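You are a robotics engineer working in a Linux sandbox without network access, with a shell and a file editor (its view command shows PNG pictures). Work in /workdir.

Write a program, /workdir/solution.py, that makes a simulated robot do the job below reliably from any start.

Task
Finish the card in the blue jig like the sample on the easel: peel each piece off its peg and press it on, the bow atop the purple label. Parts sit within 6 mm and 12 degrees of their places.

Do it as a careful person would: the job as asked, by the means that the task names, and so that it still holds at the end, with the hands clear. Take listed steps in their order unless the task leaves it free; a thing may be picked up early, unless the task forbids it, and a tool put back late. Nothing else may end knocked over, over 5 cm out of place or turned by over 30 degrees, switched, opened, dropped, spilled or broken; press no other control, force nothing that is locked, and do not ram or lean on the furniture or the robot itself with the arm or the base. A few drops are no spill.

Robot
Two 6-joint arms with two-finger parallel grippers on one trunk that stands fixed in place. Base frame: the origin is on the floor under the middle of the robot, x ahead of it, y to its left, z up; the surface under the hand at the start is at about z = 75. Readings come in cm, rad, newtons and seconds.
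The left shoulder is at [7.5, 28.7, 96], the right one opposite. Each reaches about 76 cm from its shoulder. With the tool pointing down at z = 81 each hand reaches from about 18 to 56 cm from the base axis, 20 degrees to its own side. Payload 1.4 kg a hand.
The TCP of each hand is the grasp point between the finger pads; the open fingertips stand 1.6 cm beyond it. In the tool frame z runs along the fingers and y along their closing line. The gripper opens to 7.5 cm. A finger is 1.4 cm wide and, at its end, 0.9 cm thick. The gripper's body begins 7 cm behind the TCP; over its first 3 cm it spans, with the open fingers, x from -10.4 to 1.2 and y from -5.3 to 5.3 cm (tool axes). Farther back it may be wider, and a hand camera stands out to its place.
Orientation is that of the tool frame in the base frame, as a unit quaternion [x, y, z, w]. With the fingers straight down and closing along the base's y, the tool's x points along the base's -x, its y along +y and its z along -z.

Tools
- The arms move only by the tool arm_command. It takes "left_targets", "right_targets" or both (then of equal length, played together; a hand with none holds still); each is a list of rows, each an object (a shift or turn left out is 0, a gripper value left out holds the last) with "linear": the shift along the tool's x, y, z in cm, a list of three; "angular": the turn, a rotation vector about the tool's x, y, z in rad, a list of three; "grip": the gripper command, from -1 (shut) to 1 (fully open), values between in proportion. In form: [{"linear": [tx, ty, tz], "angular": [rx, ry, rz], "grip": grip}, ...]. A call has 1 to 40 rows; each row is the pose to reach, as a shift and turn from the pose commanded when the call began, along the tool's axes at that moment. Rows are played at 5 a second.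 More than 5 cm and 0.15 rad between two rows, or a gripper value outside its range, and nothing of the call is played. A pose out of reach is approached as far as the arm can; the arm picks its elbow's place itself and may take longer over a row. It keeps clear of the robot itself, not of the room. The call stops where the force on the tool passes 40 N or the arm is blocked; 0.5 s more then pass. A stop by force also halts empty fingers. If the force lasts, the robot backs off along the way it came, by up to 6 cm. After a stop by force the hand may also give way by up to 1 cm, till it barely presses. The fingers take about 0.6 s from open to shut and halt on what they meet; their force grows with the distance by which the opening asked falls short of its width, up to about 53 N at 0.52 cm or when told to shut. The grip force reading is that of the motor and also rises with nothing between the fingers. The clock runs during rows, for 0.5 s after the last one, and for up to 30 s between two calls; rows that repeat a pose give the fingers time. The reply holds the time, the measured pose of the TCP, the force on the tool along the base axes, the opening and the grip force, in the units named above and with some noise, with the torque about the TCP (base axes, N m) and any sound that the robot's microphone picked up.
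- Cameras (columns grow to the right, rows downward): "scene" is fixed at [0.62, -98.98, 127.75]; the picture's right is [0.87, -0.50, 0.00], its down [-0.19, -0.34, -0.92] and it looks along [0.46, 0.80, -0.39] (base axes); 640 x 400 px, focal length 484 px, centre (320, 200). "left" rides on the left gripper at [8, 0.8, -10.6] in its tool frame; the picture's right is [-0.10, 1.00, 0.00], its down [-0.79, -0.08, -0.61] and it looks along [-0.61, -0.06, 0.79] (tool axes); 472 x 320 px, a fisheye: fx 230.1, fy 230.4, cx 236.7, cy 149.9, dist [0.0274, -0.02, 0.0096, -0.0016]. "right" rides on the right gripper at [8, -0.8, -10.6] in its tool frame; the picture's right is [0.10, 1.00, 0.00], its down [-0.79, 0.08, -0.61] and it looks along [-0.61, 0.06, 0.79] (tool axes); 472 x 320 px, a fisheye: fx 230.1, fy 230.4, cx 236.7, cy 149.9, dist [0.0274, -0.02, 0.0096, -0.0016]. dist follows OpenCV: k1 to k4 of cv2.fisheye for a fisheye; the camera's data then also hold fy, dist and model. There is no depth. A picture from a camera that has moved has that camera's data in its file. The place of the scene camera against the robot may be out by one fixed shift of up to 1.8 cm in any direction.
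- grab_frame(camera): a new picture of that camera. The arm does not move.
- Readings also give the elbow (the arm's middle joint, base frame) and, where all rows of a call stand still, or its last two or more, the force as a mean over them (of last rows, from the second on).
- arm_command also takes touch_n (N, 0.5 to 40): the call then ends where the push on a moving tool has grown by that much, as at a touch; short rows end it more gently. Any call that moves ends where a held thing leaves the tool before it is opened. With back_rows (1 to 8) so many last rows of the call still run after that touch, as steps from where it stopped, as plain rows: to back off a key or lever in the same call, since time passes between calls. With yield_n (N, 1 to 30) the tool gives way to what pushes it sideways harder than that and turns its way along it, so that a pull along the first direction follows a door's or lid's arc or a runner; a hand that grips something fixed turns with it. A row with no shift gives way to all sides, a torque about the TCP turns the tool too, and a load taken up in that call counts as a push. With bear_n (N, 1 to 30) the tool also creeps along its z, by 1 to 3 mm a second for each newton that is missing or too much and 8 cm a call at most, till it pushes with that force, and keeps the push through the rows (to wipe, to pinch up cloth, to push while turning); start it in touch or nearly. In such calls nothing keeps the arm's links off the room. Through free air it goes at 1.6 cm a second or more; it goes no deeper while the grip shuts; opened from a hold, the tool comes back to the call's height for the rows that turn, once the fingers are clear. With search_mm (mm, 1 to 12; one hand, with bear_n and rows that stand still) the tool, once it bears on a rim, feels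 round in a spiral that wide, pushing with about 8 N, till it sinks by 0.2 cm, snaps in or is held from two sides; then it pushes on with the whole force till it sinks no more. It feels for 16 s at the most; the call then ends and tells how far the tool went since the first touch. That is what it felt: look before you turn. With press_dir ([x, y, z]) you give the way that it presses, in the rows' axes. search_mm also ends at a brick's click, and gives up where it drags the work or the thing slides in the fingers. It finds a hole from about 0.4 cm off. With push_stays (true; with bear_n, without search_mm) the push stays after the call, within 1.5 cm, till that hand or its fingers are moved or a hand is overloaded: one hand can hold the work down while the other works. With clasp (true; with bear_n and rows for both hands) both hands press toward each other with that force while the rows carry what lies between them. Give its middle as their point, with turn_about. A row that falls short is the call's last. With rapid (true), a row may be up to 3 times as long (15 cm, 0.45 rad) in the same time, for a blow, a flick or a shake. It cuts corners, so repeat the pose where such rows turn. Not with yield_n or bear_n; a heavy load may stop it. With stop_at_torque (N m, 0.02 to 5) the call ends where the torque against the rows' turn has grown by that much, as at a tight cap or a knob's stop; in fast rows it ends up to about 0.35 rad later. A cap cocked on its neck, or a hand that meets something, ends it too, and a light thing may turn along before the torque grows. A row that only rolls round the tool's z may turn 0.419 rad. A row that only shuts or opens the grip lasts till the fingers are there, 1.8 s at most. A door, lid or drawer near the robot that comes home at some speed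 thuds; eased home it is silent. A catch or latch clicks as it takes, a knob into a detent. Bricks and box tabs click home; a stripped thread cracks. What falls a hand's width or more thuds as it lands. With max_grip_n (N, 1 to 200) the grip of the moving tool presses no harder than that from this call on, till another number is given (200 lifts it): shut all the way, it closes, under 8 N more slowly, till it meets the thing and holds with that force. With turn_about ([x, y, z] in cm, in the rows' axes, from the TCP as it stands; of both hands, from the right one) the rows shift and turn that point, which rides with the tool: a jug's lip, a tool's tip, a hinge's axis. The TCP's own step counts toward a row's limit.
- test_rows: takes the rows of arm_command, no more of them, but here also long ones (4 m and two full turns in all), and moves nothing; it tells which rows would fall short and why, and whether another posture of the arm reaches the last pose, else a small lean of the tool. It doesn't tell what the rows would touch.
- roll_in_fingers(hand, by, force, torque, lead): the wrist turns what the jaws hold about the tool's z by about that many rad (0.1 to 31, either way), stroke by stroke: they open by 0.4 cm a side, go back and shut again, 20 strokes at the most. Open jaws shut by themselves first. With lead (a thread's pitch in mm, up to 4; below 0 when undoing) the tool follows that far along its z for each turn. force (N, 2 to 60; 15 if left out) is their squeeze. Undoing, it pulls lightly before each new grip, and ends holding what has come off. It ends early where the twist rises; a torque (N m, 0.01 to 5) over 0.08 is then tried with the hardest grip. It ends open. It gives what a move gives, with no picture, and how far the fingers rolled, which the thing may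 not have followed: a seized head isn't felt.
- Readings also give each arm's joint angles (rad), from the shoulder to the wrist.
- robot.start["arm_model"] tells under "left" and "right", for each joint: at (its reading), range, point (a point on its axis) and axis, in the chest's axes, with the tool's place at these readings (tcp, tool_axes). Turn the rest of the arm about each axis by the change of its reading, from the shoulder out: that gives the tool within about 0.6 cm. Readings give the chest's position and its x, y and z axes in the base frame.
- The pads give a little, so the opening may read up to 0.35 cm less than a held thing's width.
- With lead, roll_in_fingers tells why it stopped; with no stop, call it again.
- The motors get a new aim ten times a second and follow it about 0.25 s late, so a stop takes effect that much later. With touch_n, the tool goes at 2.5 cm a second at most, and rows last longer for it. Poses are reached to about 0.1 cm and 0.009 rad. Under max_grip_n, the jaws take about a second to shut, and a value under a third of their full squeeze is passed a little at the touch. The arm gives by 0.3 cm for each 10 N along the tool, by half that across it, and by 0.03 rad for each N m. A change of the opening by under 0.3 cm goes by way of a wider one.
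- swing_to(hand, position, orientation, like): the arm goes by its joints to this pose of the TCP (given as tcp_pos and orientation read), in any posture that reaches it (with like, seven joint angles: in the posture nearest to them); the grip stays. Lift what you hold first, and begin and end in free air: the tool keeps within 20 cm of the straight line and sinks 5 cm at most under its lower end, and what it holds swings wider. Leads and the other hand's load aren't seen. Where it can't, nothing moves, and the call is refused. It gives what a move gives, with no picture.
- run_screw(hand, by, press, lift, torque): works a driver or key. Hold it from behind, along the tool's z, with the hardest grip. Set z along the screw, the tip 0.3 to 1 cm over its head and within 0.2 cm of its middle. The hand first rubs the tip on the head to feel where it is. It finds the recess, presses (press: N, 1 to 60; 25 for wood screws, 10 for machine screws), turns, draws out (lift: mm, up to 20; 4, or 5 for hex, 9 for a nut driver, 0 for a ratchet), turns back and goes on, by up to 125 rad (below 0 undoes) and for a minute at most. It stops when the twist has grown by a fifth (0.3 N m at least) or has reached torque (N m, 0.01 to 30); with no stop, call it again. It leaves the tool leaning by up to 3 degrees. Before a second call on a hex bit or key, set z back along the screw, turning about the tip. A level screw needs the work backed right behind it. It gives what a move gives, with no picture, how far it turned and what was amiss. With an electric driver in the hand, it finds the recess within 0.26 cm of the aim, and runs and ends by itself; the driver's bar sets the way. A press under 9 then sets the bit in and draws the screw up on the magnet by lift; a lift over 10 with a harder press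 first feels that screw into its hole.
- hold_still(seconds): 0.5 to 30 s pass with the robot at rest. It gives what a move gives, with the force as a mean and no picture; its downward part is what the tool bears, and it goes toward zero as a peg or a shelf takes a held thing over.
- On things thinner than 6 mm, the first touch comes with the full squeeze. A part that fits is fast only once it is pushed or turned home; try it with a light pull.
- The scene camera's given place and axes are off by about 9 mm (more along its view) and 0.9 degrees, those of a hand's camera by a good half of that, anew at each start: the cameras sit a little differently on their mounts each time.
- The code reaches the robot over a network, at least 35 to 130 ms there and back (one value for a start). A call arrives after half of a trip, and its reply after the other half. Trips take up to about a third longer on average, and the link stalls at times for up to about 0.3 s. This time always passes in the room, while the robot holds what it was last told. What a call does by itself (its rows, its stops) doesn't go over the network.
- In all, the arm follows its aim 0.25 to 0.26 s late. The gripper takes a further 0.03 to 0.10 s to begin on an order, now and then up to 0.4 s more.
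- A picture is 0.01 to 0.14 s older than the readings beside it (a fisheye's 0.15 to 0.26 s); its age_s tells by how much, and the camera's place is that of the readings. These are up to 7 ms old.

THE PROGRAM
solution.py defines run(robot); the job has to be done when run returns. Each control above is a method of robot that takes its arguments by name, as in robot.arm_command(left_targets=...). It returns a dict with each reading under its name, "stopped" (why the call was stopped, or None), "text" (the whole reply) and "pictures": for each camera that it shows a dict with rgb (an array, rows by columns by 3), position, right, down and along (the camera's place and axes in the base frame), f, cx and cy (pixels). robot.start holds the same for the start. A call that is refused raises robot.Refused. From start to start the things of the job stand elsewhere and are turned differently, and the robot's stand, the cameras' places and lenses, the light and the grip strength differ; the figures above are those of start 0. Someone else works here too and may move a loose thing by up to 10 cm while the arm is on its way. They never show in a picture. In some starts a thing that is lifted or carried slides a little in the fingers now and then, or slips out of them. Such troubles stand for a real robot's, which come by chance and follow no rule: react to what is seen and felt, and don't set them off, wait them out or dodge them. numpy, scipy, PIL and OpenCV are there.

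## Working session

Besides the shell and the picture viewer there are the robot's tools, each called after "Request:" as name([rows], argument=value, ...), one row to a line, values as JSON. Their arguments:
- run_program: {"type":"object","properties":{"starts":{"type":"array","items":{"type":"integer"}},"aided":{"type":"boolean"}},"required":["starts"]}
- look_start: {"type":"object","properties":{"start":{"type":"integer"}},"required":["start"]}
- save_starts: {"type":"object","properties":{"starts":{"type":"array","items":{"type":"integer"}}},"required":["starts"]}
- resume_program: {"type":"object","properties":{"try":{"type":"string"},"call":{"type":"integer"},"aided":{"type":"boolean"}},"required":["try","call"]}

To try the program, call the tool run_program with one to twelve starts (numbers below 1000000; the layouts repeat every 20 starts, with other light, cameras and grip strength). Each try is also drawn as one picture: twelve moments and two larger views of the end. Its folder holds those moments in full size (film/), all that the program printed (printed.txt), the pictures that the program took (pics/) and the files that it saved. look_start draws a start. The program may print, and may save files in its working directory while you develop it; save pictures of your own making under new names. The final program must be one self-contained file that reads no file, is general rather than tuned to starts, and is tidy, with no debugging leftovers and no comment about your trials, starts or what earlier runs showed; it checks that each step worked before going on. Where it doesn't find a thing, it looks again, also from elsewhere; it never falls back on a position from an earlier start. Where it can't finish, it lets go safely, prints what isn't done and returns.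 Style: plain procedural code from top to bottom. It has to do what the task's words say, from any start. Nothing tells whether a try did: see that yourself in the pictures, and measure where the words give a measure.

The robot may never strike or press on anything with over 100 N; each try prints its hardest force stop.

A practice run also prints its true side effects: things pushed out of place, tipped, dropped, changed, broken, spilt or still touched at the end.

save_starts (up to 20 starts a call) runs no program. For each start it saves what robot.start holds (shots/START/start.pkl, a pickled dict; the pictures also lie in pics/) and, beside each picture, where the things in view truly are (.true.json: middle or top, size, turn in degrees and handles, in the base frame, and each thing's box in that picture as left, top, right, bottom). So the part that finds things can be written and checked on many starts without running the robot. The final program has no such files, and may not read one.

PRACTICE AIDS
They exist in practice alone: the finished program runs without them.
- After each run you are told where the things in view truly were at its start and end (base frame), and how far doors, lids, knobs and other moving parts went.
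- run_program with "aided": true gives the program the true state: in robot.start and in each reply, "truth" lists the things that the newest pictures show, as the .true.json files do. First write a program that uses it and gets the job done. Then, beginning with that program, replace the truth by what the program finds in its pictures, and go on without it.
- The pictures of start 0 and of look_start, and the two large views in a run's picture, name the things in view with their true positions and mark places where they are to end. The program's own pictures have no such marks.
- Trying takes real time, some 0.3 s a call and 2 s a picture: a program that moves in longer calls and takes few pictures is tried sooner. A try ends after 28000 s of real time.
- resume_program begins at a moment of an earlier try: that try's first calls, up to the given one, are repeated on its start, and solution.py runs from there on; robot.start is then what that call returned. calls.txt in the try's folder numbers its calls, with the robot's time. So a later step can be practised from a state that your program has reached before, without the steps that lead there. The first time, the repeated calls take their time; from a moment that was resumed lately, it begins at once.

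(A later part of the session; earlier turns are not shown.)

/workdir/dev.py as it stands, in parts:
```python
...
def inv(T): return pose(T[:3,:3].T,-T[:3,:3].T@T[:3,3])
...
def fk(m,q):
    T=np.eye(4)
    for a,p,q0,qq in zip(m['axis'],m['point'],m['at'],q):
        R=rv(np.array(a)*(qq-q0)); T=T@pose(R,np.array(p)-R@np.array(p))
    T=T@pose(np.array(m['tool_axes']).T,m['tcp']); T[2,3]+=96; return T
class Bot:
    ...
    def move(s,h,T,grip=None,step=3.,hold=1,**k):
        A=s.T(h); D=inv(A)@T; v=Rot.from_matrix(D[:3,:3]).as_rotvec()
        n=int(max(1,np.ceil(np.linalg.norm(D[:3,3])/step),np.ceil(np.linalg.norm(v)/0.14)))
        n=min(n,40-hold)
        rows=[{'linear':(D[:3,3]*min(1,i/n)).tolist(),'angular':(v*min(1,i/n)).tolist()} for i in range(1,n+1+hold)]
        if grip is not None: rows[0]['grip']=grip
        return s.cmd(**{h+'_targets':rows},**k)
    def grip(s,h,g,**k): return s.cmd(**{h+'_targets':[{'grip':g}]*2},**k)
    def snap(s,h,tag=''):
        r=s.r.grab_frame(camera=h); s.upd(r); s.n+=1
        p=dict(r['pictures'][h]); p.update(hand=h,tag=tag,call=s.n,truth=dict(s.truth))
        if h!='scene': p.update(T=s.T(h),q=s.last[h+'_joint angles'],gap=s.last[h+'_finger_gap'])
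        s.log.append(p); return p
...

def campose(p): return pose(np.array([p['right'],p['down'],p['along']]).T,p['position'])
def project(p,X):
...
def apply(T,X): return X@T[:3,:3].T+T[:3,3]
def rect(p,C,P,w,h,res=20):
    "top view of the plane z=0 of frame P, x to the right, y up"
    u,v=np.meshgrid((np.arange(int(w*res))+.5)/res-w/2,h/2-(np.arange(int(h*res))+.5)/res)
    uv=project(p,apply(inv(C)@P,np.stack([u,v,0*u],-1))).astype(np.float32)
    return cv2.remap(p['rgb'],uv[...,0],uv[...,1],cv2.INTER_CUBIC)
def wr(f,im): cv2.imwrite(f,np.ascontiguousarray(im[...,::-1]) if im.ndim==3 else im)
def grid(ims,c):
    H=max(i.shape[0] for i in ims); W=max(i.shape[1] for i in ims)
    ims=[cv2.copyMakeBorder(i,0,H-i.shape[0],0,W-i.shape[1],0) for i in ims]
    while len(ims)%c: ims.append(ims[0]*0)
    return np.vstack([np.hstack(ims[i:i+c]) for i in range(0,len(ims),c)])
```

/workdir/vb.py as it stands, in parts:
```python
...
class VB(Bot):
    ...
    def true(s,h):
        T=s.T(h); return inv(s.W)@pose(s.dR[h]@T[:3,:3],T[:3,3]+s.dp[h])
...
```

```bash
mkdir -p /workdir/src && cd /workdir && cat > src/10_geometry.py <<'E'

# ---------------------------------------------------------------- geometry

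def pose(R, p):
    R, p = np.asarray(R, float), np.asarray(p, float)
    T = np.zeros(np.broadcast_shapes(R.shape[:-2], p.shape[:-1]) + (4, 4))
    T[..., :3, :3], T[..., :3, 3], T[..., 3, 3] = R, p, 1
    return T


def turn(v):
    """Rotation matrices of rotation vectors."""
    v = np.array(v, float)
    return Rotation.from_rotvec(v.reshape(-1, 3)).as_matrix().reshape(v.shape + (3,))


def rotation_vector(R):
    return Rotation.from_matrix(np.array(R).reshape(-1, 3, 3)).as_rotvec().reshape(R.shape[:-1])


def spin(angle):
    return turn(np.multiply.outer(angle, UP))


def flat(x, y, z, yaw=0.0):
    return pose(spin(yaw), np.stack(np.broadcast_arrays(x, y, z), -1))


def heading(T):
    return np.arctan2(T[..., 1, 0], T[..., 0, 0])


def carry(T, points):
    """Points (n by 3) taken through one pose or through a stack of poses."""
    return points @ np.swapaxes(T[..., :3, :3], -1, -2) + T[..., None, :3, 3]


def nudge(T, x):
    """T turned about its own origin by x[:3] and shifted by x[3:], in the outer axes."""
    return pose(turn(x[..., :3]) @ T[..., :3, :3], T[..., :3, 3] + x[..., 3:])


def difference(A, B):
    """The nudge that takes B to A."""
    R = A[..., :3, :3] @ np.swapaxes(B[..., :3, :3], -1, -2)
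    return np.concatenate([rotation_vector(R), A[..., :3, 3] - B[..., :3, 3]], -1)


def raised(T, height):
    return flat(0, 0, height) @ T


def pointing_down(yaw, lean=0.0):
    """Tool axes with the camera behind the fingers, as seen along yaw, and the tips leaning ahead."""
    return spin(yaw) @ np.diag([-1.0, 1, -1]) @ turn(np.multiply.outer(lean, [0, -1.0, 0]))


def box(x0, x1, y0, y1):
    return np.array([[x0, y0], [x1, y0], [x1, y1], [x0, y1]], float)


def oval(x, y, rx, ry):
    a = np.linspace(0, 2 * np.pi, 48, endpoint=False)
    return np.c_[x + rx * np.cos(a), y + ry * np.sin(a)]


def lattice(xs, ys, z=0.0):
    return np.stack(np.broadcast_arrays(*np.meshgrid(xs, ys), z), -1).astype(float)


def soft(error, scale):
    """Residuals whose squares let outliers count for little."""
    return np.sign(error) * np.sqrt(np.log1p((error / scale) ** 2))

E
cat > src/20_arm.py <<'E'

# ---------------------------------------------------------------- the arms
# Poses are those of the fingertips in the card's frame unless a name says otherwise.

def read_tips(w, hand, q):
    """Where the motors put the fingertips (base frame), and the Jacobian there."""
    model = w["start"]["arm_model"][hand]
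    T, joints = pose(np.array(w["start"]["chest axes"]).T, w["start"]["chest position"]), []
    for i, (axis, point, at) in enumerate(zip(np.array(model["axis"]), np.array(model["point"]), model["at"])):
        R = turn(np.multiply.outer(q[..., i] - at, axis))
        T = T @ pose(R, point - R @ point)
        joints.append((T[..., :3, :3] @ axis, T[..., :3, :3] @ point + T[..., :3, 3]))
    T = T @ pose(np.array(model["tool_axes"]).T, model["tcp"]) @ flat(0, 0, TIP)
    return T, np.stack([np.concatenate([a, np.cross(a, T[..., :3, 3] - p)], -1) for a, p in joints], -1)


def error_modes(T, J):
    """How likely offsets of the joints, of the tool and of the station shift the fingertips."""
    H = np.zeros(J.shape[:-1] + (16,))
    H[..., :7] = 0.035 * J
    H[..., :3, 7:10], H[..., 3:, 10:13] = 0.01 * T[..., :3, :3], 0.2 * T[..., :3, :3]
    H[..., 3:, 13:] = np.eye(3)
    return H


def true_tips(w, hand, q):
    """Where the fingertips really are, by what the hand's camera has shown so far."""
    fit = w["fit"][hand]
    T, J = read_tips(w, hand, q)
    nearby = np.exp(-((q - fit["q"]) ** 2).sum(-1) / 0.5)[..., None]
    return inv(w["station"]) @ nudge(T, error_modes(T, J) @ fit["offsets"] + nearby * fit["rest"]), J


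def blank_fit():
    return {"A": np.eye(16), "b": np.zeros(16), "offsets": np.zeros(16), "q": 0.0, "rest": np.zeros(6), "views": 0}


def learn_tips(w, hand, q, seen):
    fit = w["fit"][hand]
    T, J = read_tips(w, hand, q)
    H, error = error_modes(T, J), difference(w["station"] @ seen, T)
    weight = np.repeat([0.006, 0.15], 3) ** -2
    fit["A"] += H.T @ (weight[:, None] * H)
    fit["b"] += H.T @ (weight * error)
    offsets = np.linalg.solve(fit["A"], fit["b"])
    fit.update(offsets=offsets, q=q, rest=error - H @ offsets, views=fit["views"] + 1)


def joints_for(w, hand, goal):
    """Joint angles for the poses, and how far they stay inside the joints' ranges (below 0: out of reach)."""
    model = w["start"]["arm_model"][hand]
    low, high = np.array(model["range"]).T
    q = np.zeros(goal.shape[:-2] + (7,)) + model["at"]
    weight = np.repeat([20.0, 1.0], 3)
    for _ in range(14):
        T, J = true_tips(w, hand, q)
        error = (weight * difference(w["station"] @ goal, w["station"] @ T))[..., None]
        Jt = np.swapaxes(J, -1, -2) * weight
        step = np.linalg.solve(Jt @ np.swapaxes(Jt, -1, -2) + np.eye(7), Jt @ error)[..., 0]
        q = q + np.clip(step, -0.6, 0.6)
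        q[..., :6] = np.clip(q[..., :6], low[:6], high[:6])
        q[..., 6] = (q[..., 6] + np.pi) % (2 * np.pi) - np.pi
    room = np.minimum(q - low, high - q) - JOINT_SPARE
    return q, np.where(np.abs(error).max((-1, -2)) < 0.1, room[..., high > low].min(-1), -1.0)


def joints(w, hand):
    return np.array(w["reading"][hand + "_joint angles"])


def tips(w, hand):
    return true_tips(w, hand, joints(w, hand))[0]


def gap(w, hand):
    return w["reading"][hand + "_finger_gap"]


def command(w, hand, rows, **options):
    """Play the rows; gives the reason for a stop, or None."""
    w["reading"] = w["robot"].arm_command(**{hand + "_targets": rows}, **options)
    return w["reading"]["stopped"]


def follow(w, hand, path, step, **options):
    """Go through the poses in rows of at most step cm."""
    tcp = flat(0, 0, -TIP)
    last, fine = tips(w, hand) @ tcp, []
    for T in path @ tcp:
        move = difference(T, last)
        count = int(max(np.linalg.norm(move[3:]) / step, np.linalg.norm(move[:3]) / 0.13)) + 1
        fine += [nudge(last, move * (i + 1) / count) for i in range(count)]
        last = T
    origin = tips(w, hand) @ tcp
    while fine:
        local = inv(origin) @ np.array(fine[:38])
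        count = int(np.argmax(np.r_[np.abs(heading(local)) > 2.6, True]))
        rows = [{"linear": T[:3, 3].tolist(), "angular": rotation_vector(T[:3, :3]).tolist()} for T in local[:count]]
        origin, fine = fine[count - 1], fine[count:]
        stopped = command(w, hand, rows + rows[-1:], **options)
        if stopped:
            return stopped
    return None


def glide(w, hand, goal, step=1.5, **options):
    return follow(w, hand, goal[None], step, **options)


def travel(w, hand, goal):
    """Go to a pose by a way that the wrist can turn and that passes over everything. True when there."""
    for _ in range(3):
        here, q = tips(w, hand), joints(w, hand)
        there = joints_for(w, hand, goal)[0]
        move = goal[:3, 3] - here[:3, 3]
        share = np.linspace(0, 1, int(max(np.linalg.norm(move) / 2.8, np.abs(there - q).max() / 0.1)) + 2)[:, None]
        path = true_tips(w, hand, q + share * (there - q))[0]
        path[:, :3, 3] = here[:3, 3] + share * move
        path[-1] = goal
        if len(path) > 2:
            lift = np.maximum(0, 1.2 - headroom(w, path, hand))
            path[:, 2, 3] += maximum_filter1d(lift, 3)
        stopped = follow(w, hand, np.concatenate([path[1:] if path[0, 2, 3] < here[2, 3] + 0.1 else path,
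                                                  goal[None]]), 4.0)
        miss = difference(goal, tips(w, hand))
        if not stopped and np.linalg.norm(miss[3:]) < 1.2 and np.linalg.norm(miss[:3]) < 0.08:
            return True
    return False


def set_gap(w, hand, width, force=200):
    command(w, hand, [{"grip": float(np.clip(2 * width / FULL_GAP - 1, -1, 1))}] * 2, max_grip_n=force)

E
cat > src/30_camera.py <<'E'

# ---------------------------------------------------------------- the hand cameras

def project(view, camera, points):
    """Pixels of points, by the fisheye model."""
    X = (points - camera[:3, 3]) @ camera[:3, :3]
    radius = np.hypot(X[..., 0], X[..., 1]) + 1e-9
    angle = np.arctan2(radius, X[..., 2])
    scale = angle * np.polyval([*view["dist"][::-1], 1], angle ** 2) / radius
    return np.stack([view["cx"] + view["f"] * scale * X[..., 0], view["cy"] + view["fy"] * scale * X[..., 1]], -1)


def sample(image, pixels):
    return cv2.remap(image, pixels.astype(np.float32), None, cv2.INTER_LINEAR)


def snap(w, hand):
    view = dict(w["robot"].grab_frame(camera=hand)["pictures"][hand])
    view.update(hand=hand, q=joints(w, hand), gap=gap(w, hand), image=view["rgb"].astype(np.float32))
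    return view


def free_pixels(view, mount):
    """1 where the picture shows the room, 0 on the gripper and outside the lens."""
    rows, columns = np.indices(view["image"].shape[:2])
    free = (np.hypot(columns - view["cx"], rows - view["cy"]) < 240).astype(np.float32)
    for side in (-1, 1):
        for part in FINGER_PARTS:
            outline = project(view, mount, (np.array(part) + [0, view["gap"] / 2, 0]) * [1, side, 1])
            cv2.fillConvexPoly(free, cv2.convexHull(outline.round().astype(np.int32)), 0)
    free[int(project(view, mount, np.array(BODY_EDGE))[1]):] = 0
    return cv2.erode(free, np.ones((3, 3)), borderValue=0)


def edge_profiles(view, camera, points, along, reach):
    """Pixel lines across the model's edges, in half-pixel steps, with their directions."""
    pixels = project(view, camera, points)
    tangent = project(view, camera, points + 0.02 * along) - pixels
    normal = tangent[:, ::-1] * [-1, 1] / np.linalg.norm(tangent, axis=1)[:, None]
    steps = np.arange(-reach - 3, reach + 3.1, 0.5)
    return pixels[:, None] + steps[:, None] * normal[:, None], normal, np.exp(-0.5 * (steps[6:-6] / reach) ** 2)


def edge_pixels(image, lines, normal, best):
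    """The place of the colour step, to a fraction of a pixel, in the best window of each line."""
    window = lines[np.arange(len(lines))[:, None], best[:, None] + np.arange(13)]
    colours = sample(image, window)
    rise = colours[:, -1:] - colours[:, :1]
    share = ((colours - colours[:, :1]) * rise).sum(-1) / ((rise ** 2).sum(-1) + 1e-6)
    return window[:, 0] + 0.5 * (12.5 - np.clip(share, 0, 1).sum(1))[:, None] * normal


def fit_edges(view, prior, spread, reaches, find_edges):
    """The camera pose near the prior that lays a model on its edges, and how many of them then agree."""
    x, agree = np.zeros(6), 0
    for reach in reaches:
        points, pixels, normal = find_edges(nudge(prior, x), reach)

        def miss(x):
            return ((project(view, nudge(prior, x), points) - pixels) * normal).sum(1)

        x = least_squares(lambda x: np.r_[soft(miss(x), reach / 5), x / np.repeat(spread, 3)], x, max_nfev=8).x
        agree = int((np.abs(miss(x)) < 0.8).sum())
    return nudge(prior, x), agree


def calibrate_mount(w, hand, views):
    """The camera's true pose on the hand, from the dark fingers' outline against the brightest background."""
    view = views[0]
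    read = pose(np.array([view["right"], view["down"], view["along"]]).T, view["position"])
    prior = inv(read_tips(w, hand, view["q"])[0]) @ read
    prior[:3, :3] = turn(rotation_vector(np.array(CAMERA_AXES[hand]).T))
    image = np.max([v["image"] for v in views], 0)
    grey = image.mean(2) * 200 / np.percentile(image.mean(2), 85)
    points, along = [], []
    for side in (-1, 1):
        corners = (np.array(FINGER_OUTLINE) + [0, view["gap"] / 2, 0]) * [1, side, 1]
        for a, b in zip(corners, corners[1:]):
            count = int(np.clip(6 * np.linalg.norm(b - a), 2, 11))
            points += [a + (b - a) * (i + 0.5) / count for i in range(count)]
            along += [side * (a - b)] * count
    points, along = np.array(points), np.array(along)

    def find_edges(camera, reach):
        lines, normal, near = edge_profiles(view, camera, points, along, reach)
        g = sample(grey, lines)
        score = (g[:, 8:-4] - g[:, 4:-8]) * (g[:, :-12] < 105) * (g[:, 12:] > g[:, :-12] + 45) * near
        good = score.max(1) > 10
        return points[good], edge_pixels(image, lines, normal, score.argmax(1))[good], normal[good]

    w["mount"][hand], agree = fit_edges(view, prior, (0.004, 0.2), (18, 12, 7, 4, 3), find_edges)
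    return agree > 0.5 * len(points)


def tint(colour):
    """Two hue values and, weighted less, the brightness."""
    log = np.log(np.asarray(colour, np.float32) + 15)
    return np.stack([log[..., 0] - log[..., 1], log[..., 2] - log[..., 1], 0.3 * log.mean(-1)], -1)


def shown_colour(w, hand, name, shade=1.0):
    return np.minimum(shade * w["gain"][hand] * COLOURS[name], 255)


def station_edges():
    """Points along the edges of card, jig, board and mat: x, y, top, foot, outward x and y, plate."""
    edges = []
    for index, (_, _, bounds, top, foot) in enumerate(PLATES):
        corners = box(*bounds)
        for a, b in zip(corners, np.roll(corners, -1, 0)):
            length = np.linalg.norm(b - a)
            for s in np.arange(0.3, length - 0.2, 0.5):
                edges.append([*(a + (b - a) * s / length), top, foot, *((b - a)[::-1] * [1, -1] / length), index])
    return np.array(edges)


def locate_camera(w, view, prior, spread, reaches):
    """The camera's pose in the card's frame, from the station's edges."""
    tints, edges = tint(cv2.GaussianBlur(view["image"], (0, 0), 0.7)), w["edges"]
    inner, outer = (tint([shown_colour(w, view["hand"], p[i]) for p in PLATES])[edges[:, 6].astype(int), None]
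                    for i in (0, 1))
    change, outward = outer - inner, np.c_[edges[:, 4:6], np.zeros(len(edges))]

    def find_edges(camera, reach):
        points = edges[:, :3].copy()
        facing = ((camera[:3, 3] - points) * outward).sum(1) > 0
        points[facing, 2] = edges[facing, 3]
        lines, normal, near = edge_profiles(view, camera, points, np.cross(UP, outward), reach)
        t, free = sample(tints, lines), sample(view["free"], lines) > 0.99
        jump = t[:, 12:] - t[:, :-12]
        alike = (jump * change).sum(-1) > 0.75 * np.linalg.norm(jump, axis=-1) * np.linalg.norm(change, axis=-1)
        level = (t * change).sum(-1) / (change ** 2).sum(-1)
        inside = np.exp(-((t[:, :-12] - inner) ** 2).sum(-1) / 0.18)
        score = (level[:, 8:-4] - level[:, 4:-8]) * alike * inside * free[:, 12:] * free[:, :-12] * near
        good = score.max(1) > 0.1
        return points[good], edge_pixels(view["image"], lines, normal, score.argmax(1))[good], normal[good]

    return fit_edges(view, prior, spread, reaches, find_edges)


def place_view(w, view):
    """Find where a picture was taken from, and learn from it how the arm's readings err."""
    hand, mount = view["hand"], w["mount"][view["hand"]]
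    view["free"] = free_pixels(view, mount)
    prior = true_tips(w, hand, view["q"])[0]
    if w["fit"][hand]["views"]:
        camera, view["agree"] = locate_camera(w, view, prior @ mount, (0.012, 0.2), (12, 7, 4, 3))
    else:
        guesses = [nudge(prior, np.array([a, b, 0, 0, 0, 0])) for a in (-0.06, 0, 0.06) for b in (-0.06, 0, 0.06)]
        camera, view["agree"] = max((locate_camera(w, view, g @ mount, (0.05, 1.0), (24, 16, 10, 6, 4, 3))
                                     for g in guesses), key=lambda found: found[1])
    if view["agree"] >= (25 if w["fit"][hand]["views"] else 100):
        learn_tips(w, hand, view["q"], camera @ inv(mount))
    view["tips"] = true_tips(w, hand, view["q"])[0]
    view["camera"] = view["tips"] @ mount
    return view


def look(w, hand):
    return place_view(w, snap(w, hand))


def learn_gain(w, hand, views):
    """Brightness and colour cast of a camera, from the jig, the board and the mat."""
    ratios = []
    for inner, _, (x0, x1, y0, y1), top, _ in PLATES[1:]:
        points = lattice(np.arange(x0 + 0.5, x1, 0.5), np.arange(y0 + 0.5, y1, 0.5), top)
        for view in views:
            pixels = project(view, view["camera"], points)
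            colours = sample(view["image"], pixels)
            good = np.linalg.norm((tint(colours) - tint(COLOURS[inner]))[..., :2], axis=-1) < 0.13
            good &= (sample(view["free"], pixels) > 0.99) & (colours.max(-1) < 250)
            ratios.append(colours[good] / COLOURS[inner])
    ratios = np.concatenate(ratios)
    if len(ratios) > 100:
        w["gain"][hand] = np.median(ratios / ratios.mean(1)[:, None], 0) * np.percentile(ratios.mean(1), 65)


def guess_station(w, view):
    """Roughly where the jig and the board lie (base frame), by their colours, and how well they match."""
    mount, cell = w["mount"][view["hand"]], 0.5
    ground = lattice(np.arange(-30, 110, cell), np.arange(-80, 80, cell), TABLE_Z)
    pixels = project(view, read_tips(w, view["hand"], view["q"])[0] @ mount, ground)
    tints, free = tint(sample(view["image"], pixels)), sample(free_pixels(view, mount), pixels)
    masks = {p[0]: np.exp(-((tints - tint(COLOURS[p[0]])) ** 2).sum(-1) / 0.04) * free for p in PLATES}
    best = (0.0, None)
    for yaw in np.radians(np.arange(-180, 180, 6)):
        plan = np.full((145, 145), -1, np.int16)
        for index in reversed(range(len(PLATES))):
            corners = box(*PLATES[index][2]) @ spin(yaw)[:2, :2].T
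            cv2.fillConvexPoly(plan, (corners / cell + 72).round().astype(np.int32), index)
        score = sum(cv2.matchTemplate(masks[p[0]], np.float32(plan == i), cv2.TM_CCORR) / np.sqrt((plan == i).sum())
                    for i, p in enumerate(PLATES))
        _, value, _, (column, row) = cv2.minMaxLoc(score)
        if value > best[0]:
            best = (value, flat(*ground[row + 72, column + 72], yaw))
    return best

E
cat > src/00_head.py <<'E'
"""Finish the card in the blue jig: take each piece, lay it in its place and press it on.

Lengths are in cm. The card's frame has its origin on the table under the middle of the card,
x to the card's right, y to its top and z up.
"""
import cv2
import numpy as np
from numpy.linalg import inv
from scipy.ndimage import maximum_filter1d
from scipy.optimize import least_squares, linprog
from scipy.spatial.transform import Rotation

UP = np.array([0.0, 0.0, 1.0])
HANDS = {"left": 1, "right": -1}
TABLE_Z = 75.0

# The gripper, in the tool's axes from the fingertips; a finger's y counts outward from its pad.
TIP = 1.6
FULL_GAP = 7.5
JOINT_SPARE = np.array([0.1, 0.1, 0.0, 0.25, 0.03, 0.1, 0.06])
FINGER_OUTLINE = [(-3.59, 0, -4.5), (-2.09, 0, -2.1), (-0.4, 0, -0.05), (0.6, 0, 0), (0.6, 0.3, 0),
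                  (0.88, 0.61, -3.06), (0.92, 1.96, -6.4)]
FINGER_PARTS = [FINGER_OUTLINE[1:6] + [(0.88, 0, -3.06)],
                FINGER_OUTLINE[:2] + FINGER_OUTLINE[5:] + [(-6.5, 0, -8), (0.9, 0, -8), (0.9, 2.3, -7.5)]]
BODY_EDGE = (1.2, 0, -8.2)
CAMERA_AXES = {hand: [(-0.0975 * side, 0.9952, 0), (-0.787, -0.077 * side, -0.612), (-0.609, -0.0596 * side, 0.791)]
               for hand, side in HANDS.items()}

COLOURS = {name: np.array(rgb, float) for name, rgb in {
    "card": (46, 36, 38), "jig": (92, 138, 165), "mat": (190, 151, 158), "wood": (207, 172, 127),
    "white": (240, 236, 228)}.items()}

# The station's plates: colour, colour around it, bounds (x0, x1, y0, y1), height of top and of foot.
PLATES = [("card", "jig", (-5.4, 5.4, -7.0, 7.0), 0.8, 0.8),
          ("jig", "mat", (-6.8, 6.8, -8.4, 8.4), 0.8, 0.0),
          ("wood", "mat", (10.5, 32.0, -7.8, 7.8), 0.6, 0.0),
          ("mat", "white", (-27.2, 34.5, -11.3, 12.8), 0.0, 0.0)]

E
cat > /tmp/t1.py <<'E'
import sys,time,pickle,json; sys.path.insert(0,'/workdir')
src=''.join(open('/workdir/src/'+f).read() for f in ('00_head.py','10_geometry.py','20_arm.py','30_camera.py')); exec(src)
import dev
np.set_printoptions(precision=2,suppress=True,linewidth=200)
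st,log=pickle.load(open('runs/004_start0/log.pkl','rb'))
ims=[]
for s in range(20):
  d=pickle.load(open(f'shots/{s}/start.pkl','rb')); d['arm_model']=st['arm_model']
  c=[t for t in json.load(open(f'shots/{s}/pics/000_left.true.json'))['things'] if t['name']=='bare black card'][0]['centre']
  for h in HANDS:
    w=dict(start=d,reading=d,mount={},gain={k:np.ones(3) for k in HANDS},fit={k:blank_fit() for k in HANDS},edges=station_edges())
    v=dict(d['pictures'][h]); v.update(hand=h,q=joints(w,h),gap=7.5,image=v['rgb'].astype(np.float32))
    t0=time.time(); ok=calibrate_mount(w,h,[v]); t1=time.time()
    sc,W=guess_station(w,v); t2=time.time(); w['station']=W
    place_view(w,v); t3=time.time(); learn_gain(w,h,[v])
    W2=read_tips(w,h,v['q'])[0][:3,3]-spin(-np.pi/2)@v['tips'][:3,3]
    print(s,h[0],ok,'%.1f'%sc,W[:2,3]-c[:2],round(np.degrees(heading(W))),v['agree'],W2-[c[0],c[1],75],w['gain'][h],'%.2f %.2f %.2f'%(t1-t0,t2-t1,t3-t2))
    if s<3: ims.append((v['image']*(.4+.6*v['free'][...,None])+(1-v['free'][...,None])*[60,0,0]).astype(np.uint8))
dev.wr('v/a.png',dev.grid(ims,3))
E
python /tmp/t1.py
```

```text
0 l True 99.8 [-0.5  2.5] -90 417 [0.58 1.06 0.46] [0.96 0.95 0.95] 0.08 0.86 1.64
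0 r True 60.6 [1.  1.5] -90 343 [-0.    0.1   0.56] [0.71 0.69 0.69] 0.08 0.87 1.53
1 l True 90.1 [0. 1.] -90 426 [-0.07  0.17  0.31] [0.89 0.89 0.92] 0.11 1.09 2.20
1 r True 83.7 [0. 0.] -90 404 [-0.25 -0.57  0.58] [0.92 0.89 0.9 ] 0.13 0.80 1.74
2 l True 82.0 [-0.5  0. ] -96 382 [-0.33  0.01  0.33] [0.86 0.89 0.93] 0.07 0.90 1.90
2 r True 52.4 [ 2.5 -1.5] -90 312 [-0.25 -1.28  0.27] [1.03 1.07 1.12] 0.13 0.94 1.74
3 l True 87.3 [1.  0.5] -96 434 [ 0.03 -0.06  0.33] [1.03 0.99 0.96] 0.09 1.05 1.73
3 r True 81.6 [0.5 1. ] -90 500 [-0.12 -0.34  0.64] [0.74 0.72 0.72] 0.11 0.79 1.91
4 l True 102.3 [1.  0.5] -90 519 [ 0.   -0.06  0.41] [1.11 1.1  1.1 ] 0.10 0.83 1.49
4 r True 95.7 [0.  1.5] -90 460 [-0.31 -0.03  0.52] [0.87 0.85 0.84] 0.10 0.92 1.77
5 l True 83.2 [ 0.5 -2. ] -90 421 [-0.4  -0.59  0.54] [1.2  1.19 1.17] 0.07 0.73 1.67
5 r True 106.1 [-0.5  1.5] -90 491 [-0.37 -0.19  0.48] [1.04 1.05 1.05] 0.07 0.85 1.64
6 l True 93.4 [0.5 0. ] -90 523 [0.12 0.01 0.35] [1.1  1.05 1.02] 0.09 0.77 1.70
6 r True 87.7 [0.5 1.5] -90 465 [-0.33 -0.15  0.5 ] [0.88 0.85 0.83] 0.08 0.78 1.60
7 l True 81.4 [0.  0.5] -90 458 [0.03 0.21 0.23] [1.12 1.16 1.21] 0.08 0.73 1.69
7 r True 46.9 [  1.5 -42.5] 96 83 [ -5.68 -76.88   0.  ] [1.02 1.04 1.03] 0.09 0.78 1.62
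8 l True 77.2 [-1.5 -0.5] -84 411 [-0.75 -0.48  0.46] [1.14 1.15 1.17] 0.11 1.04 1.57
8 r True 61.6 [-5.5 -1.5] -84 315 [-0.65 -0.96  0.33] [1.14 1.16 1.2 ] 0.07 0.67 1.46
9 l True 87.9 [-1.  1.] -90 425 [-0.07  0.53  0.27] [1.05 1.04 1.02] 0.07 0.73 1.55
9 r True 106.3 [0.5 4. ] -90 482 [-0.27  0.14  0.57] [1.08 1.06 1.04] 0.07 0.69 1.43
10 l True 88.8 [-1. -1.] -90 360 [-0.34 -0.04  0.52] [0.99 0.97 0.97] 0.08 0.85 1.39
10 r True 92.0 [1. 1.] -90 436 [-0.12  0.08  0.6 ] [0.85 0.84 0.86] 0.07 0.68 1.23
11 l True 57.9 [ 0.  -1.5] -84 409 [-0.41 -0.94  0.68] [1.13 1.1  1.04] 0.07 0.64 1.43
11 r True 69.0 [ 0.5 -6.5] -96 424 [-1.05 -1.38  0.95] [1.14 1.18 1.16] 0.07 0.68 1.65
12 l True 73.2 [-1.5  1.5] -90 467 [-0.02  1.    0.21] [1.22 1.22 1.19] 0.08 0.78 1.33
12 r True 89.6 [ 0.  -1.5] -90 529 [-0.04 -0.57  0.45] [1.19 1.16 1.11] 0.08 0.65 1.27
13 l False 87.3 [ 3.5 -3.5] -90 440 [ 0.55 -0.55  0.74] [1.09 1.16 1.21] 0.08 0.68 1.40
13 r True 96.5 [-0.5  1. ] -90 470 [-0.35 -0.34  0.39] [1.1  1.12 1.2 ] 0.06 0.66 1.79
14 l True 85.3 [ 0. -1.] -90 415 [-0.43 -0.06  0.62] [0.9  0.9  0.92] 0.14 1.12 1.45
14 r True 72.4 [-0.5  1. ] -90 373 [-0.19 -0.21  0.74] [0.76 0.77 0.81] 0.07 0.77 1.35
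15 l True 83.8 [ 1.5 -1. ] -96 479 [-0.12 -0.34  0.42] [1.27 1.28 1.28] 0.07 0.70 1.74
15 r True 82.6 [-0.5 -1.5] -90 520 [-0.22 -0.72  0.57] [1.21 1.27 1.29] 0.09 0.77 1.52
16 l True 52.0 [ 1. -1.] -96 367 [0.06 0.08 0.14] [1.14 1.16 1.14] 0.07 0.83 1.59
16 r True 88.1 [-1.5 -1.5] -90 505 [-0.26 -0.9   0.34] [1.13 1.1  1.08] 0.08 0.81 1.45
17 l True 86.5 [-0.5 -0.5] -90 435 [-0.19 -0.16  0.57] [1.03 0.99 0.95] 0.06 0.72 2.07
17 r True 79.3 [6. 5.] -96 371 [-0.04 -0.04  0.67] [0.86 0.84 0.82] 0.13 1.07 1.86
18 l True 83.2 [-1.  2.] -90 494 [0.36 0.91 0.2 ] [1.16 1.12 1.07] 0.08 0.81 1.86
18 r True 93.1 [1.  3.5] -90 500 [-0.33  0.14  0.47] [1.02 1.   0.97] 0.11 0.72 1.56
19 l True 73.1 [0.  0.5] -90 340 [0.07 0.08 0.39] [0.93 0.93 0.98] 0.11 0.87 1.46
19 r True 84.3 [ 1.  -0.5] -84 379 [ 0.29 -0.16  0.53] [0.85 0.87 0.92] 0.09 0.87 1.46
```

```bash
cd /workdir && cat > /tmp/a.py <<'E'
import sys; sys.path.insert(0,'/workdir')
from vb import *
np.set_printoptions(precision=2,suppress=True,linewidth=200)
S=[pickle.load(open(f'shots/{s}/start.pkl','rb')) for s in range(20)]
for h in ('left','right'):
    P=np.array([d[h+'_tcp_pos'] for d in S]); print(h,P.min(0),P.max(0), np.abs([d[h+'_orientation'] for d in S]).max(0))
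print(np.array([d['chest position'] for d in S]).std(0))
ims=[]
for s in (0,2,5,11):
    p=S[s]['pictures']['scene']; im=cv2.resize(p['rgb'],None,fx=1.2,fy=1.2); C=inv(campose(p))
    for z,col in ((80,(255,0,0)),(85,(0,255,0)),(90,(0,128,255))):
        for x in (10,15):
            uv=project(p,apply(C,np.array([[x,y,z] for y in range(-45,46,5)],float)))*1.2
            for u in uv: cv2.circle(im,tuple(u.astype(int).tolist()),2 if x==15 else 1,col,-1)
    ims.append(im)
wr('v/a.png',grid(ims,2))
A=pickle.load(open('all.pkl','rb'))
ims=[rect(A[i],A[i]['C'],pose(rv([0,0,-np.pi/2]),[0,-21.25,2.6]),24,18,20) for i in (1,3,19,21,30,48)]
wr('v/b.png',grid(ims,3))
E
python /tmp/a.py
```

```text
left [25.27  5.42 96.45] [ 36.36  42.46 102.98] [0.   1.   0.01 0.  ]
right [ 25.34 -46.59  96.47] [ 34.95 -10.85 102.44] [0.   1.   0.01 0.  ]
[0.04 0.07 0.06]
```

View /workdir/v/a.png

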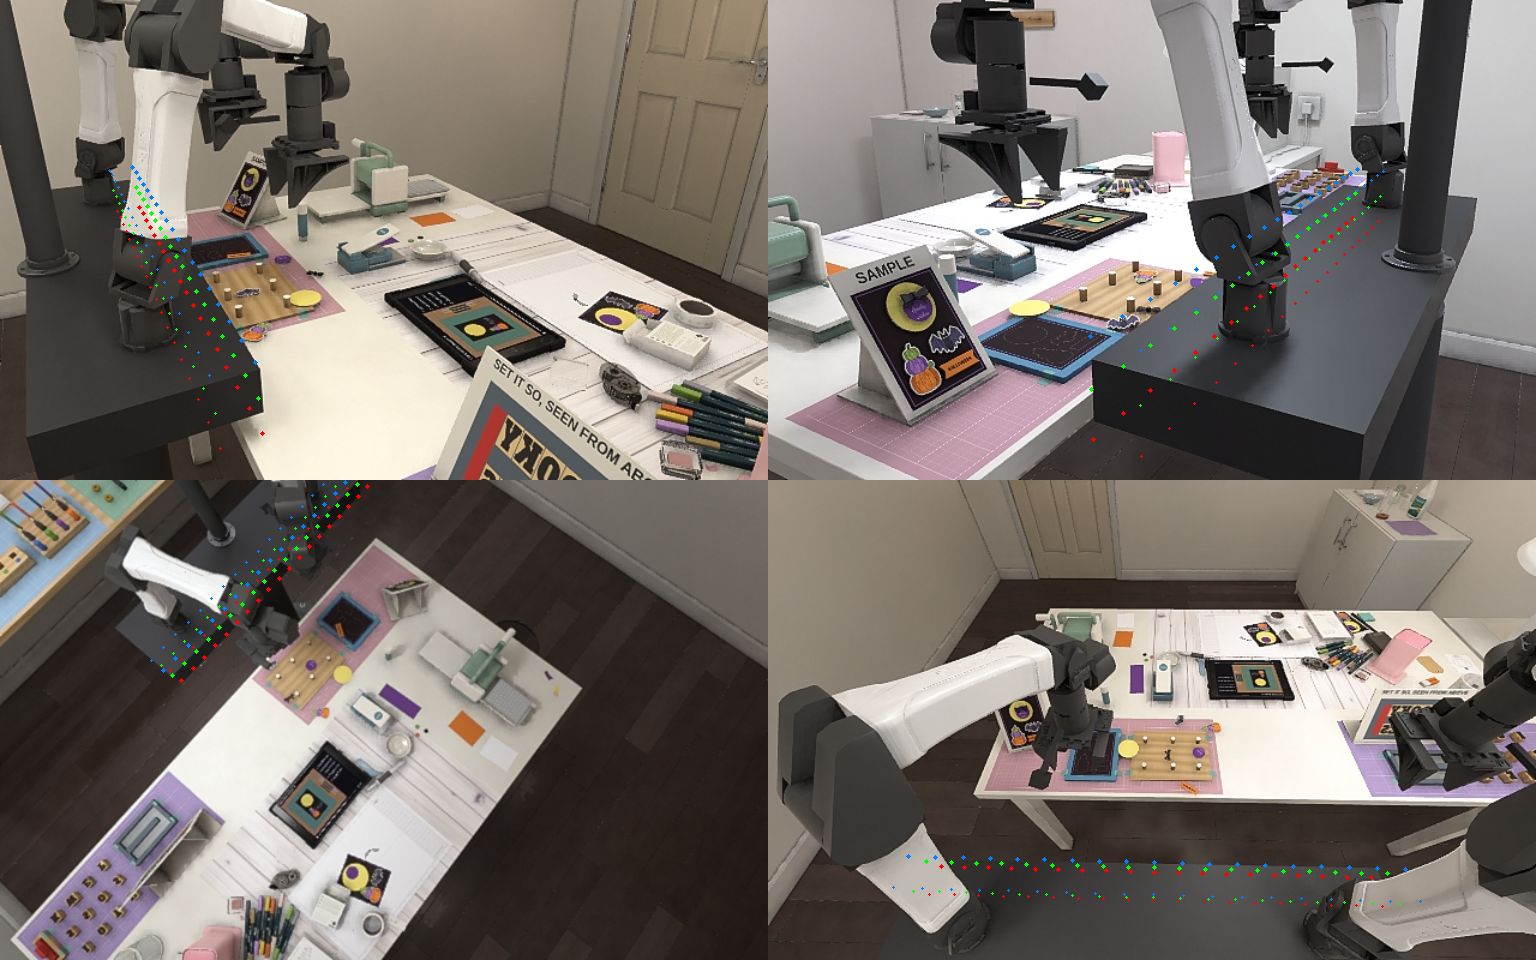

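View /workdir/v/b.png

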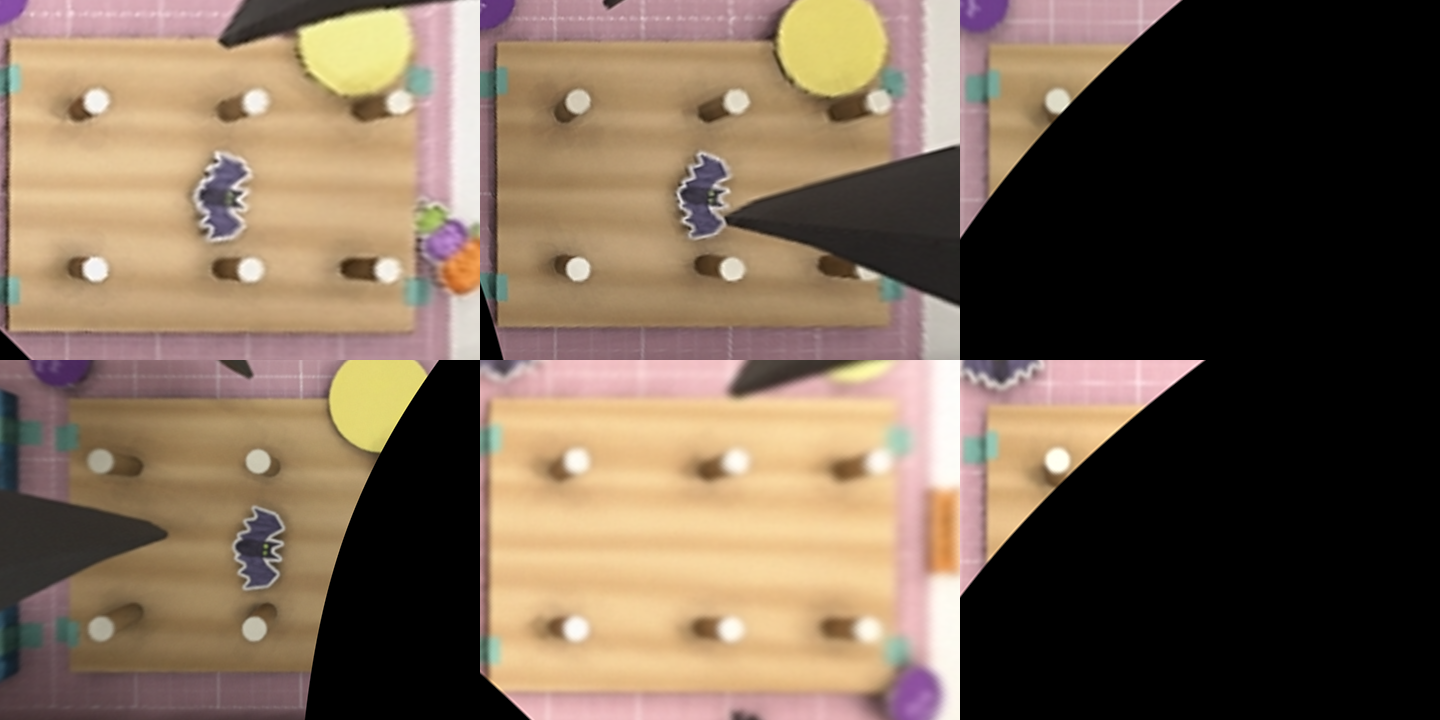

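```bash
cd /workdir && python - <<'E'
import re
s=open('src/30_camera.py').read()
a=s.index('def learn_gain'); b=s.index('def guess_station')
s=s[:a]+'''def learn_gain(w, hand, views):
    """Brightness and colour cast of a camera, from the jig's blue."""
    _, _, (x0, x1, y0, y1), top, _ = PLATES[1]
    points = lattice(np.arange(x0 + 0.4, x1, 0.3), np.arange(y0 + 0.4, y1, 0.3), top)
    blues = []
    for view in views:
        pixels = project(view, view["camera"], points)
        colours = sample(view["image"], pixels)
        blue = np.linalg.norm((tint(colours) - tint(COLOURS["jig"]))[..., :2], axis=-1) < 0.15
        blues.append(colours[blue & (sample(view["free"], pixels) > 0.99)])
    if sum(map(len, blues)) > 100:
        w["gain"][hand] = np.median(np.concatenate(blues), 0) / COLOURS["jig"]


'''+s[b:]
s=s.replace('''def snap(w, hand):
    view = dict(w["robot"].grab_frame(camera=hand)["pictures"][hand])
    view.update(hand=hand, q=joints(w, hand), gap=gap(w, hand), image=view["rgb"].astype(np.float32))
    return view
''','''def as_view(w, hand, reply):
    picture = reply["pictures"][hand]
    return dict(picture, hand=hand, q=joints(w, hand), gap=gap(w, hand), image=picture["rgb"].astype(np.float32))


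def snap(w, hand):
    return as_view(w, hand, w["robot"].grab_frame(camera=hand))
''')
s=s.replace('''    view["camera"] = view["tips"] @ mount
    return view
''','''    view["camera"] = view["tips"] @ mount
    return view
''')
open('src/30_camera.py','w').write(s)
E
cat >> src/00_head.py <<'E'
PEGS = [(14.25, 3.95), (22.1, 3.9), (29.2, 3.9), (14.2, -4.45), (21.9, -4.45), (28.7, -4.45)]
PEG_RADIUS, PEG_TOP = 0.6, 2.6
# Room left for the tools behind the mat (bounds, height), and for the easel, which rises away from the jig.
KEEP_OUT = [((-1, 4, 16, 21), 9.5), ((15, 24, 19, 34), 9.0), ((33.5, 63, 19.8, 40), 2.2), ((-40, -4, 24, 50), 18.0)]
KEEP_OUT += [((-35, -7.5 - 0.6 * i, -13, 24), min(i + 1.0, 15.5)) for i in range(16)]
SLAB = (-20, 15.2, -47, 47), 85.2
CELL, MAP_ORIGIN, MAP_SHAPE = 0.1, np.array([-45.0, -60.0]), (1100, 1200)

E
cat > src/40_map.py <<'E'

# ---------------------------------------------------------------- what is in the way

def paint(heights, outline, level):
    """Raise the height map to a level within an outline."""
    corners = ((outline[:, :2] - MAP_ORIGIN) / CELL).round().astype(np.int32)
    inside = cv2.fillPoly(np.zeros(MAP_SHAPE, np.uint8), [corners], 1) > 0
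    heights[inside] = np.maximum(heights[inside], level)


def height_at(heights, points):
    cells = np.clip((points[..., :2] - MAP_ORIGIN) / CELL + 0.5, 0, np.array(MAP_SHAPE[::-1]) - 1).astype(int)
    return heights[cells[..., 1], cells[..., 0]]


def draw_maps(w):
    """Heights of what a piece can lie on (ground), and of all that the hand must keep off (fixed)."""
    w["ground"] = np.zeros(MAP_SHAPE, np.float32)
    for _, _, bounds, top, _ in PLATES:
        paint(w["ground"], box(*bounds), top)
    for x, y in PEGS:
        paint(w["ground"], oval(x, y, PEG_RADIUS, PEG_RADIUS), PEG_TOP)
    w["fixed"] = w["ground"].copy()
    for bounds, top in KEEP_OUT:
        paint(w["fixed"], box(*bounds), top)
    paint(w["fixed"], carry(inv(w["station"]), np.c_[box(*SLAB[0]), np.zeros(4)]), SLAB[1] - w["station"][2, 3])


def widened(heights, margin):
    size = 2 * round(margin / CELL) + 1
    return cv2.dilate(heights, cv2.getStructuringElement(cv2.MORPH_ELLIPSE, (size, size)))


def body_points():
    parts = [lattice(np.linspace(-10.4, 1.2, 7), np.linspace(-5.3, 5.3, 7), -8.6),
             lattice([-10.4, -4.6, 1.2], [-5.3, 0, 5.3], -11.6), lattice([-9, 0], [-4, 4], -20),
             lattice([6.3, 9.7], [-2.2, 2.2], -10.6)]
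    return np.concatenate([part.reshape(-1, 3) for part in parts])


def finger_points(opening):
    """Points of both fingers' skins, the tips' first, for one opening or an array of openings."""
    levels = [lattice(np.linspace(back, front, count), np.linspace(0, thick, rows), -up).reshape(-1, 3)
              for up, back, front, thick, count, rows in FINGER_LEVELS]
    points = np.concatenate(levels)[:, None] + np.multiply.outer(opening, [0, 0.5, 0])[..., None, None, :]
    return (points * [[1, 1, 1], [1, -1, 1]]).reshape(np.shape(opening) + (-1, 3))


def clearance(heights, poses, points):
    """How far each point of the hand is above the height map, at each pose."""
    placed = carry(poses, points)
    return placed[..., 2] - height_at(heights, placed)


def headroom(w, poses, hand):
    """The least height of the hand, and of what it holds, above anything within a margin."""
    points = [body_points(), finger_points(gap(w, hand)), w["load"].get(hand, np.zeros((0, 3)))]
    return clearance(w["wide"], poses, np.concatenate(points)).min(-1)


def in_sight(w, eyes, points):
    """Whether the robot's slab leaves the lines from eyes to points free."""
    eyes, points = (p @ w["station"][:3, :3].T + w["station"][:3, 3] for p in (eyes, points))
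    share = np.clip((eyes[..., 2] - SLAB[1]) / (eyes[..., 2] - points[..., 2]), 0, 1)
    return eyes[..., 0] + share * (points[..., 0] - eyes[..., 0]) > SLAB[0][1] + 0.4

E
python - <<'E'
s=open('/workdir/src/00_head.py').read()
s=s.replace('BODY_EDGE =','''FINGER_LEVELS = [(0, -0.6, 0.6, 0.7, 3, 3), (0.9, -1.2, 0.7, 0.8, 4, 2), (1.9, -2.0, 0.8, 0.9, 5, 2),
                 (3.0, -2.7, 0.9, 1.0, 3, 2), (4.5, -3.6, 0.9, 1.3, 3, 2), (6.4, -5.5, 0.9, 2.0, 3, 2)]
BODY_EDGE =''')
open('/workdir/src/00_head.py','w').write(s)
E
cat > src/50_survey.py <<'E'

# ---------------------------------------------------------------- looking round

def park_pose(w, hand):
    return inv(w["station"]) @ pose(pointing_down(0.0), [33, 30 * HANDS[hand], TABLE_Z + 21])


def take_turn(w, hand):
    """Clear the other hand away before this one works."""
    for other in HANDS:
        if other != hand and other in w["at_work"]:
            travel(w, other, park_pose(w, other))
    w["at_work"] = {hand}


def look_at(w, point, distance, hands=tuple(HANDS), bearing=None):
    """Look at a point from the best viewpoint of the hands, or from near a given bearing. Gives the view."""
    yaw, lean = (a.ravel() for a in np.meshgrid(np.radians(np.arange(0, 360, 15)), np.radians([-30, -15, 0, 15, 30])))
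    R, options = pointing_down(yaw, lean), []
    for hand in hands:
        eye = point - distance * R @ SIGHT_LINE
        poses = pose(R, eye - R @ w["mount"][hand][:3, 3])
        q, room = joints_for(w, hand, poses)
        cost = 3 * np.abs(lean + 0.15) + 4 * np.maximum(0, 0.2 - room) + 0.25 * np.abs(q[:, 6] - joints(w, hand)[6])
        cost += 0.5 * (hand not in w["at_work"]) + (0 if bearing is None else 1.5 * (1 - np.cos(yaw - bearing)))
        cost += 10 * ~in_sight(w, eye, point - [0, 1.0, 0])
        cost[(room < 0) | (headroom(w, poses, hand) < 1.0)] = np.inf
        options.append((cost.min(), hand, poses[cost.argmin()]))
    cost, hand, goal = min(options, key=lambda option: option[0])
    if cost == np.inf:
        return None
    take_turn(w, hand)
    travel(w, hand, goal)
    return look(w, hand)


def find_station(w):
    """Calibrate both cameras and find the card's frame. Gives the pictures taken, or None."""
    views = [as_view(w, hand, w["start"]) for hand in HANDS]
    for stops in FIRST_LOOKS:
        for hand, side in HANDS.items():
            for x, y, yaw in stops:
                glide(w, hand, pose(pointing_down(side * yaw), [x, side * y, TABLE_Z + 21]), 4.0)
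                views.append(snap(w, hand))
        if not all([calibrate_mount(w, hand, [v for v in views if v["hand"] == hand]) for hand in HANDS]):
            continue
        guesses = [guess_station(w, view) for view in views]
        order = np.argsort([-guess[0] for guess in guesses])
        w["station"], first = guesses[order[0]][1], views[order[0]]
        if place_view(w, first)["agree"] >= 200:
            for _ in range(2):
                read = [read_tips(w, v["hand"], v["q"])[0] for v in views if "tips" in v]
                seen = [v["tips"] for v in views if "tips" in v]
                yaw = np.angle(np.sum([np.exp(1j * heading(a @ inv(b))) for a, b in zip(read, seen)]))
                origin = np.mean([a[:3, 3] - spin(yaw) @ b[:3, 3] for a, b in zip(read, seen)], 0)
                w["station"] = flat(*origin[:2], origin[2] - 0.4, yaw)
                w["fit"] = {hand: blank_fit() for hand in HANDS}
                for index in order:
                    place_view(w, views[index])
                for hand in HANDS:
                    learn_gain(w, hand, [v for v in views if v["hand"] == hand])
            if all(w["fit"][hand]["views"] for hand in HANDS):
                return views
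        w["station"], w["fit"] = np.eye(4), {hand: blank_fit() for hand in HANDS}
    return None


def new_world(robot):
    return {"robot": robot, "start": robot.start, "reading": robot.start, "station": np.eye(4), "mount": {},
            "edges": station_edges(), "fit": {hand: blank_fit() for hand in HANDS},
            "gain": {hand: np.ones(3) for hand in HANDS}, "load": {}, "at_work": set(HANDS), "pieces": {}}

E
cat >> src/00_head.py <<'E'
# Where the left hand stops to look for the station (x, y, yaw; base frame); the right one mirrors it.
FIRST_LOOKS = [[(37, 12, -0.5), (35, 26, -0.6)], [(42, 10, -1.0), (33, 30, 0.3)], [(30, 14, 0.0), (42, 32, -1.2)]]
SIGHT_LINE = np.array([-0.26, 0.0, 0.966])

E
cat > src/collect.py <<'E'

import pickle, sys
NAMES={'moon':'moon sticker','label':'round label sticker','pumpkin':'pumpkin sticker','bat':'bat sticker','banner':'banner sticker','bow':'ribbon bow'}
def say(*a):
    with open('log.txt','a') as f: print(*a,file=f)
def run(robot):
    np.set_printoptions(precision=2,suppress=True,linewidth=200)
    w=new_world(robot); truth={}
    grab=robot.grab_frame
    class P:
        def __getattr__(s,k): return getattr(robot,k)
        def grab_frame(s,**k):
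            r=grab(**k)
            for t in r.get('truth') or []: truth[t['name']]=t
            return r
        def arm_command(s,**k):
            r=robot.arm_command(**k)
            if r['stopped']: say('STOP',r['stopped'])
            return r
    for t in robot.start['truth']: truth[t['name']]=t
    w['robot']=P()
    views=find_station(w); c=np.array(truth['bare black card']['centre']); W=flat(c[0],c[1],75,-np.pi/2)
    say('station',w['station'][:3,3]-W[:3,3],np.degrees(heading(w['station'])),[v['agree'] for v in views],w['gain'])
    draw_maps(w); w['wide']=widened(w['fixed'],.8); w['at_work']=set()
    for v in views: v['tag']='first'
    def go(tag,p,d,**k):
        v=look_at(w,np.array(p,float),d,**k)
        if v is None: say(tag,'no view'); return
        v['tag']=tag; v['truth']=dict(truth); views.append(v); say(tag,v['hand'],v['agree'],v['tips'][:3,3],w['fit'][v['hand']]['rest']*[57,57,57,1,1,1])
    for p in [(4,-4,0),(8,8,0),(20,-6,0),(20,9,0),(33,-6,0),(33,9,0)]: go('survey',p,25)
    for n in sorted(NAMES,key=lambda n:truth[NAMES[n]]['centre'][1]):
        p=carry(inv(W),np.array([truth[NAMES[n]]['centre']]))[0]
        go(n,p,17.5)
    for v in views: del v['image']; v['free']=v['free'].astype(np.uint8)
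    pickle.dump(dict(views=views,truth=truth,W=W,**{k:w[k] for k in ('station','mount','gain','fit')},start={k:v for k,v in robot.start.items() if k!='pictures'}),open('data.pkl','wb'))
E
cat > build.sh <<'E'
#!/bin/bash
cd /workdir; cat src/[0-9]*.py $( [ -n "$1" ] && echo src/$1.py ) > solution.py; python -m py_compile solution.py
E
chmod +x build.sh; ./build.sh collect
```

```text
(no output)
```

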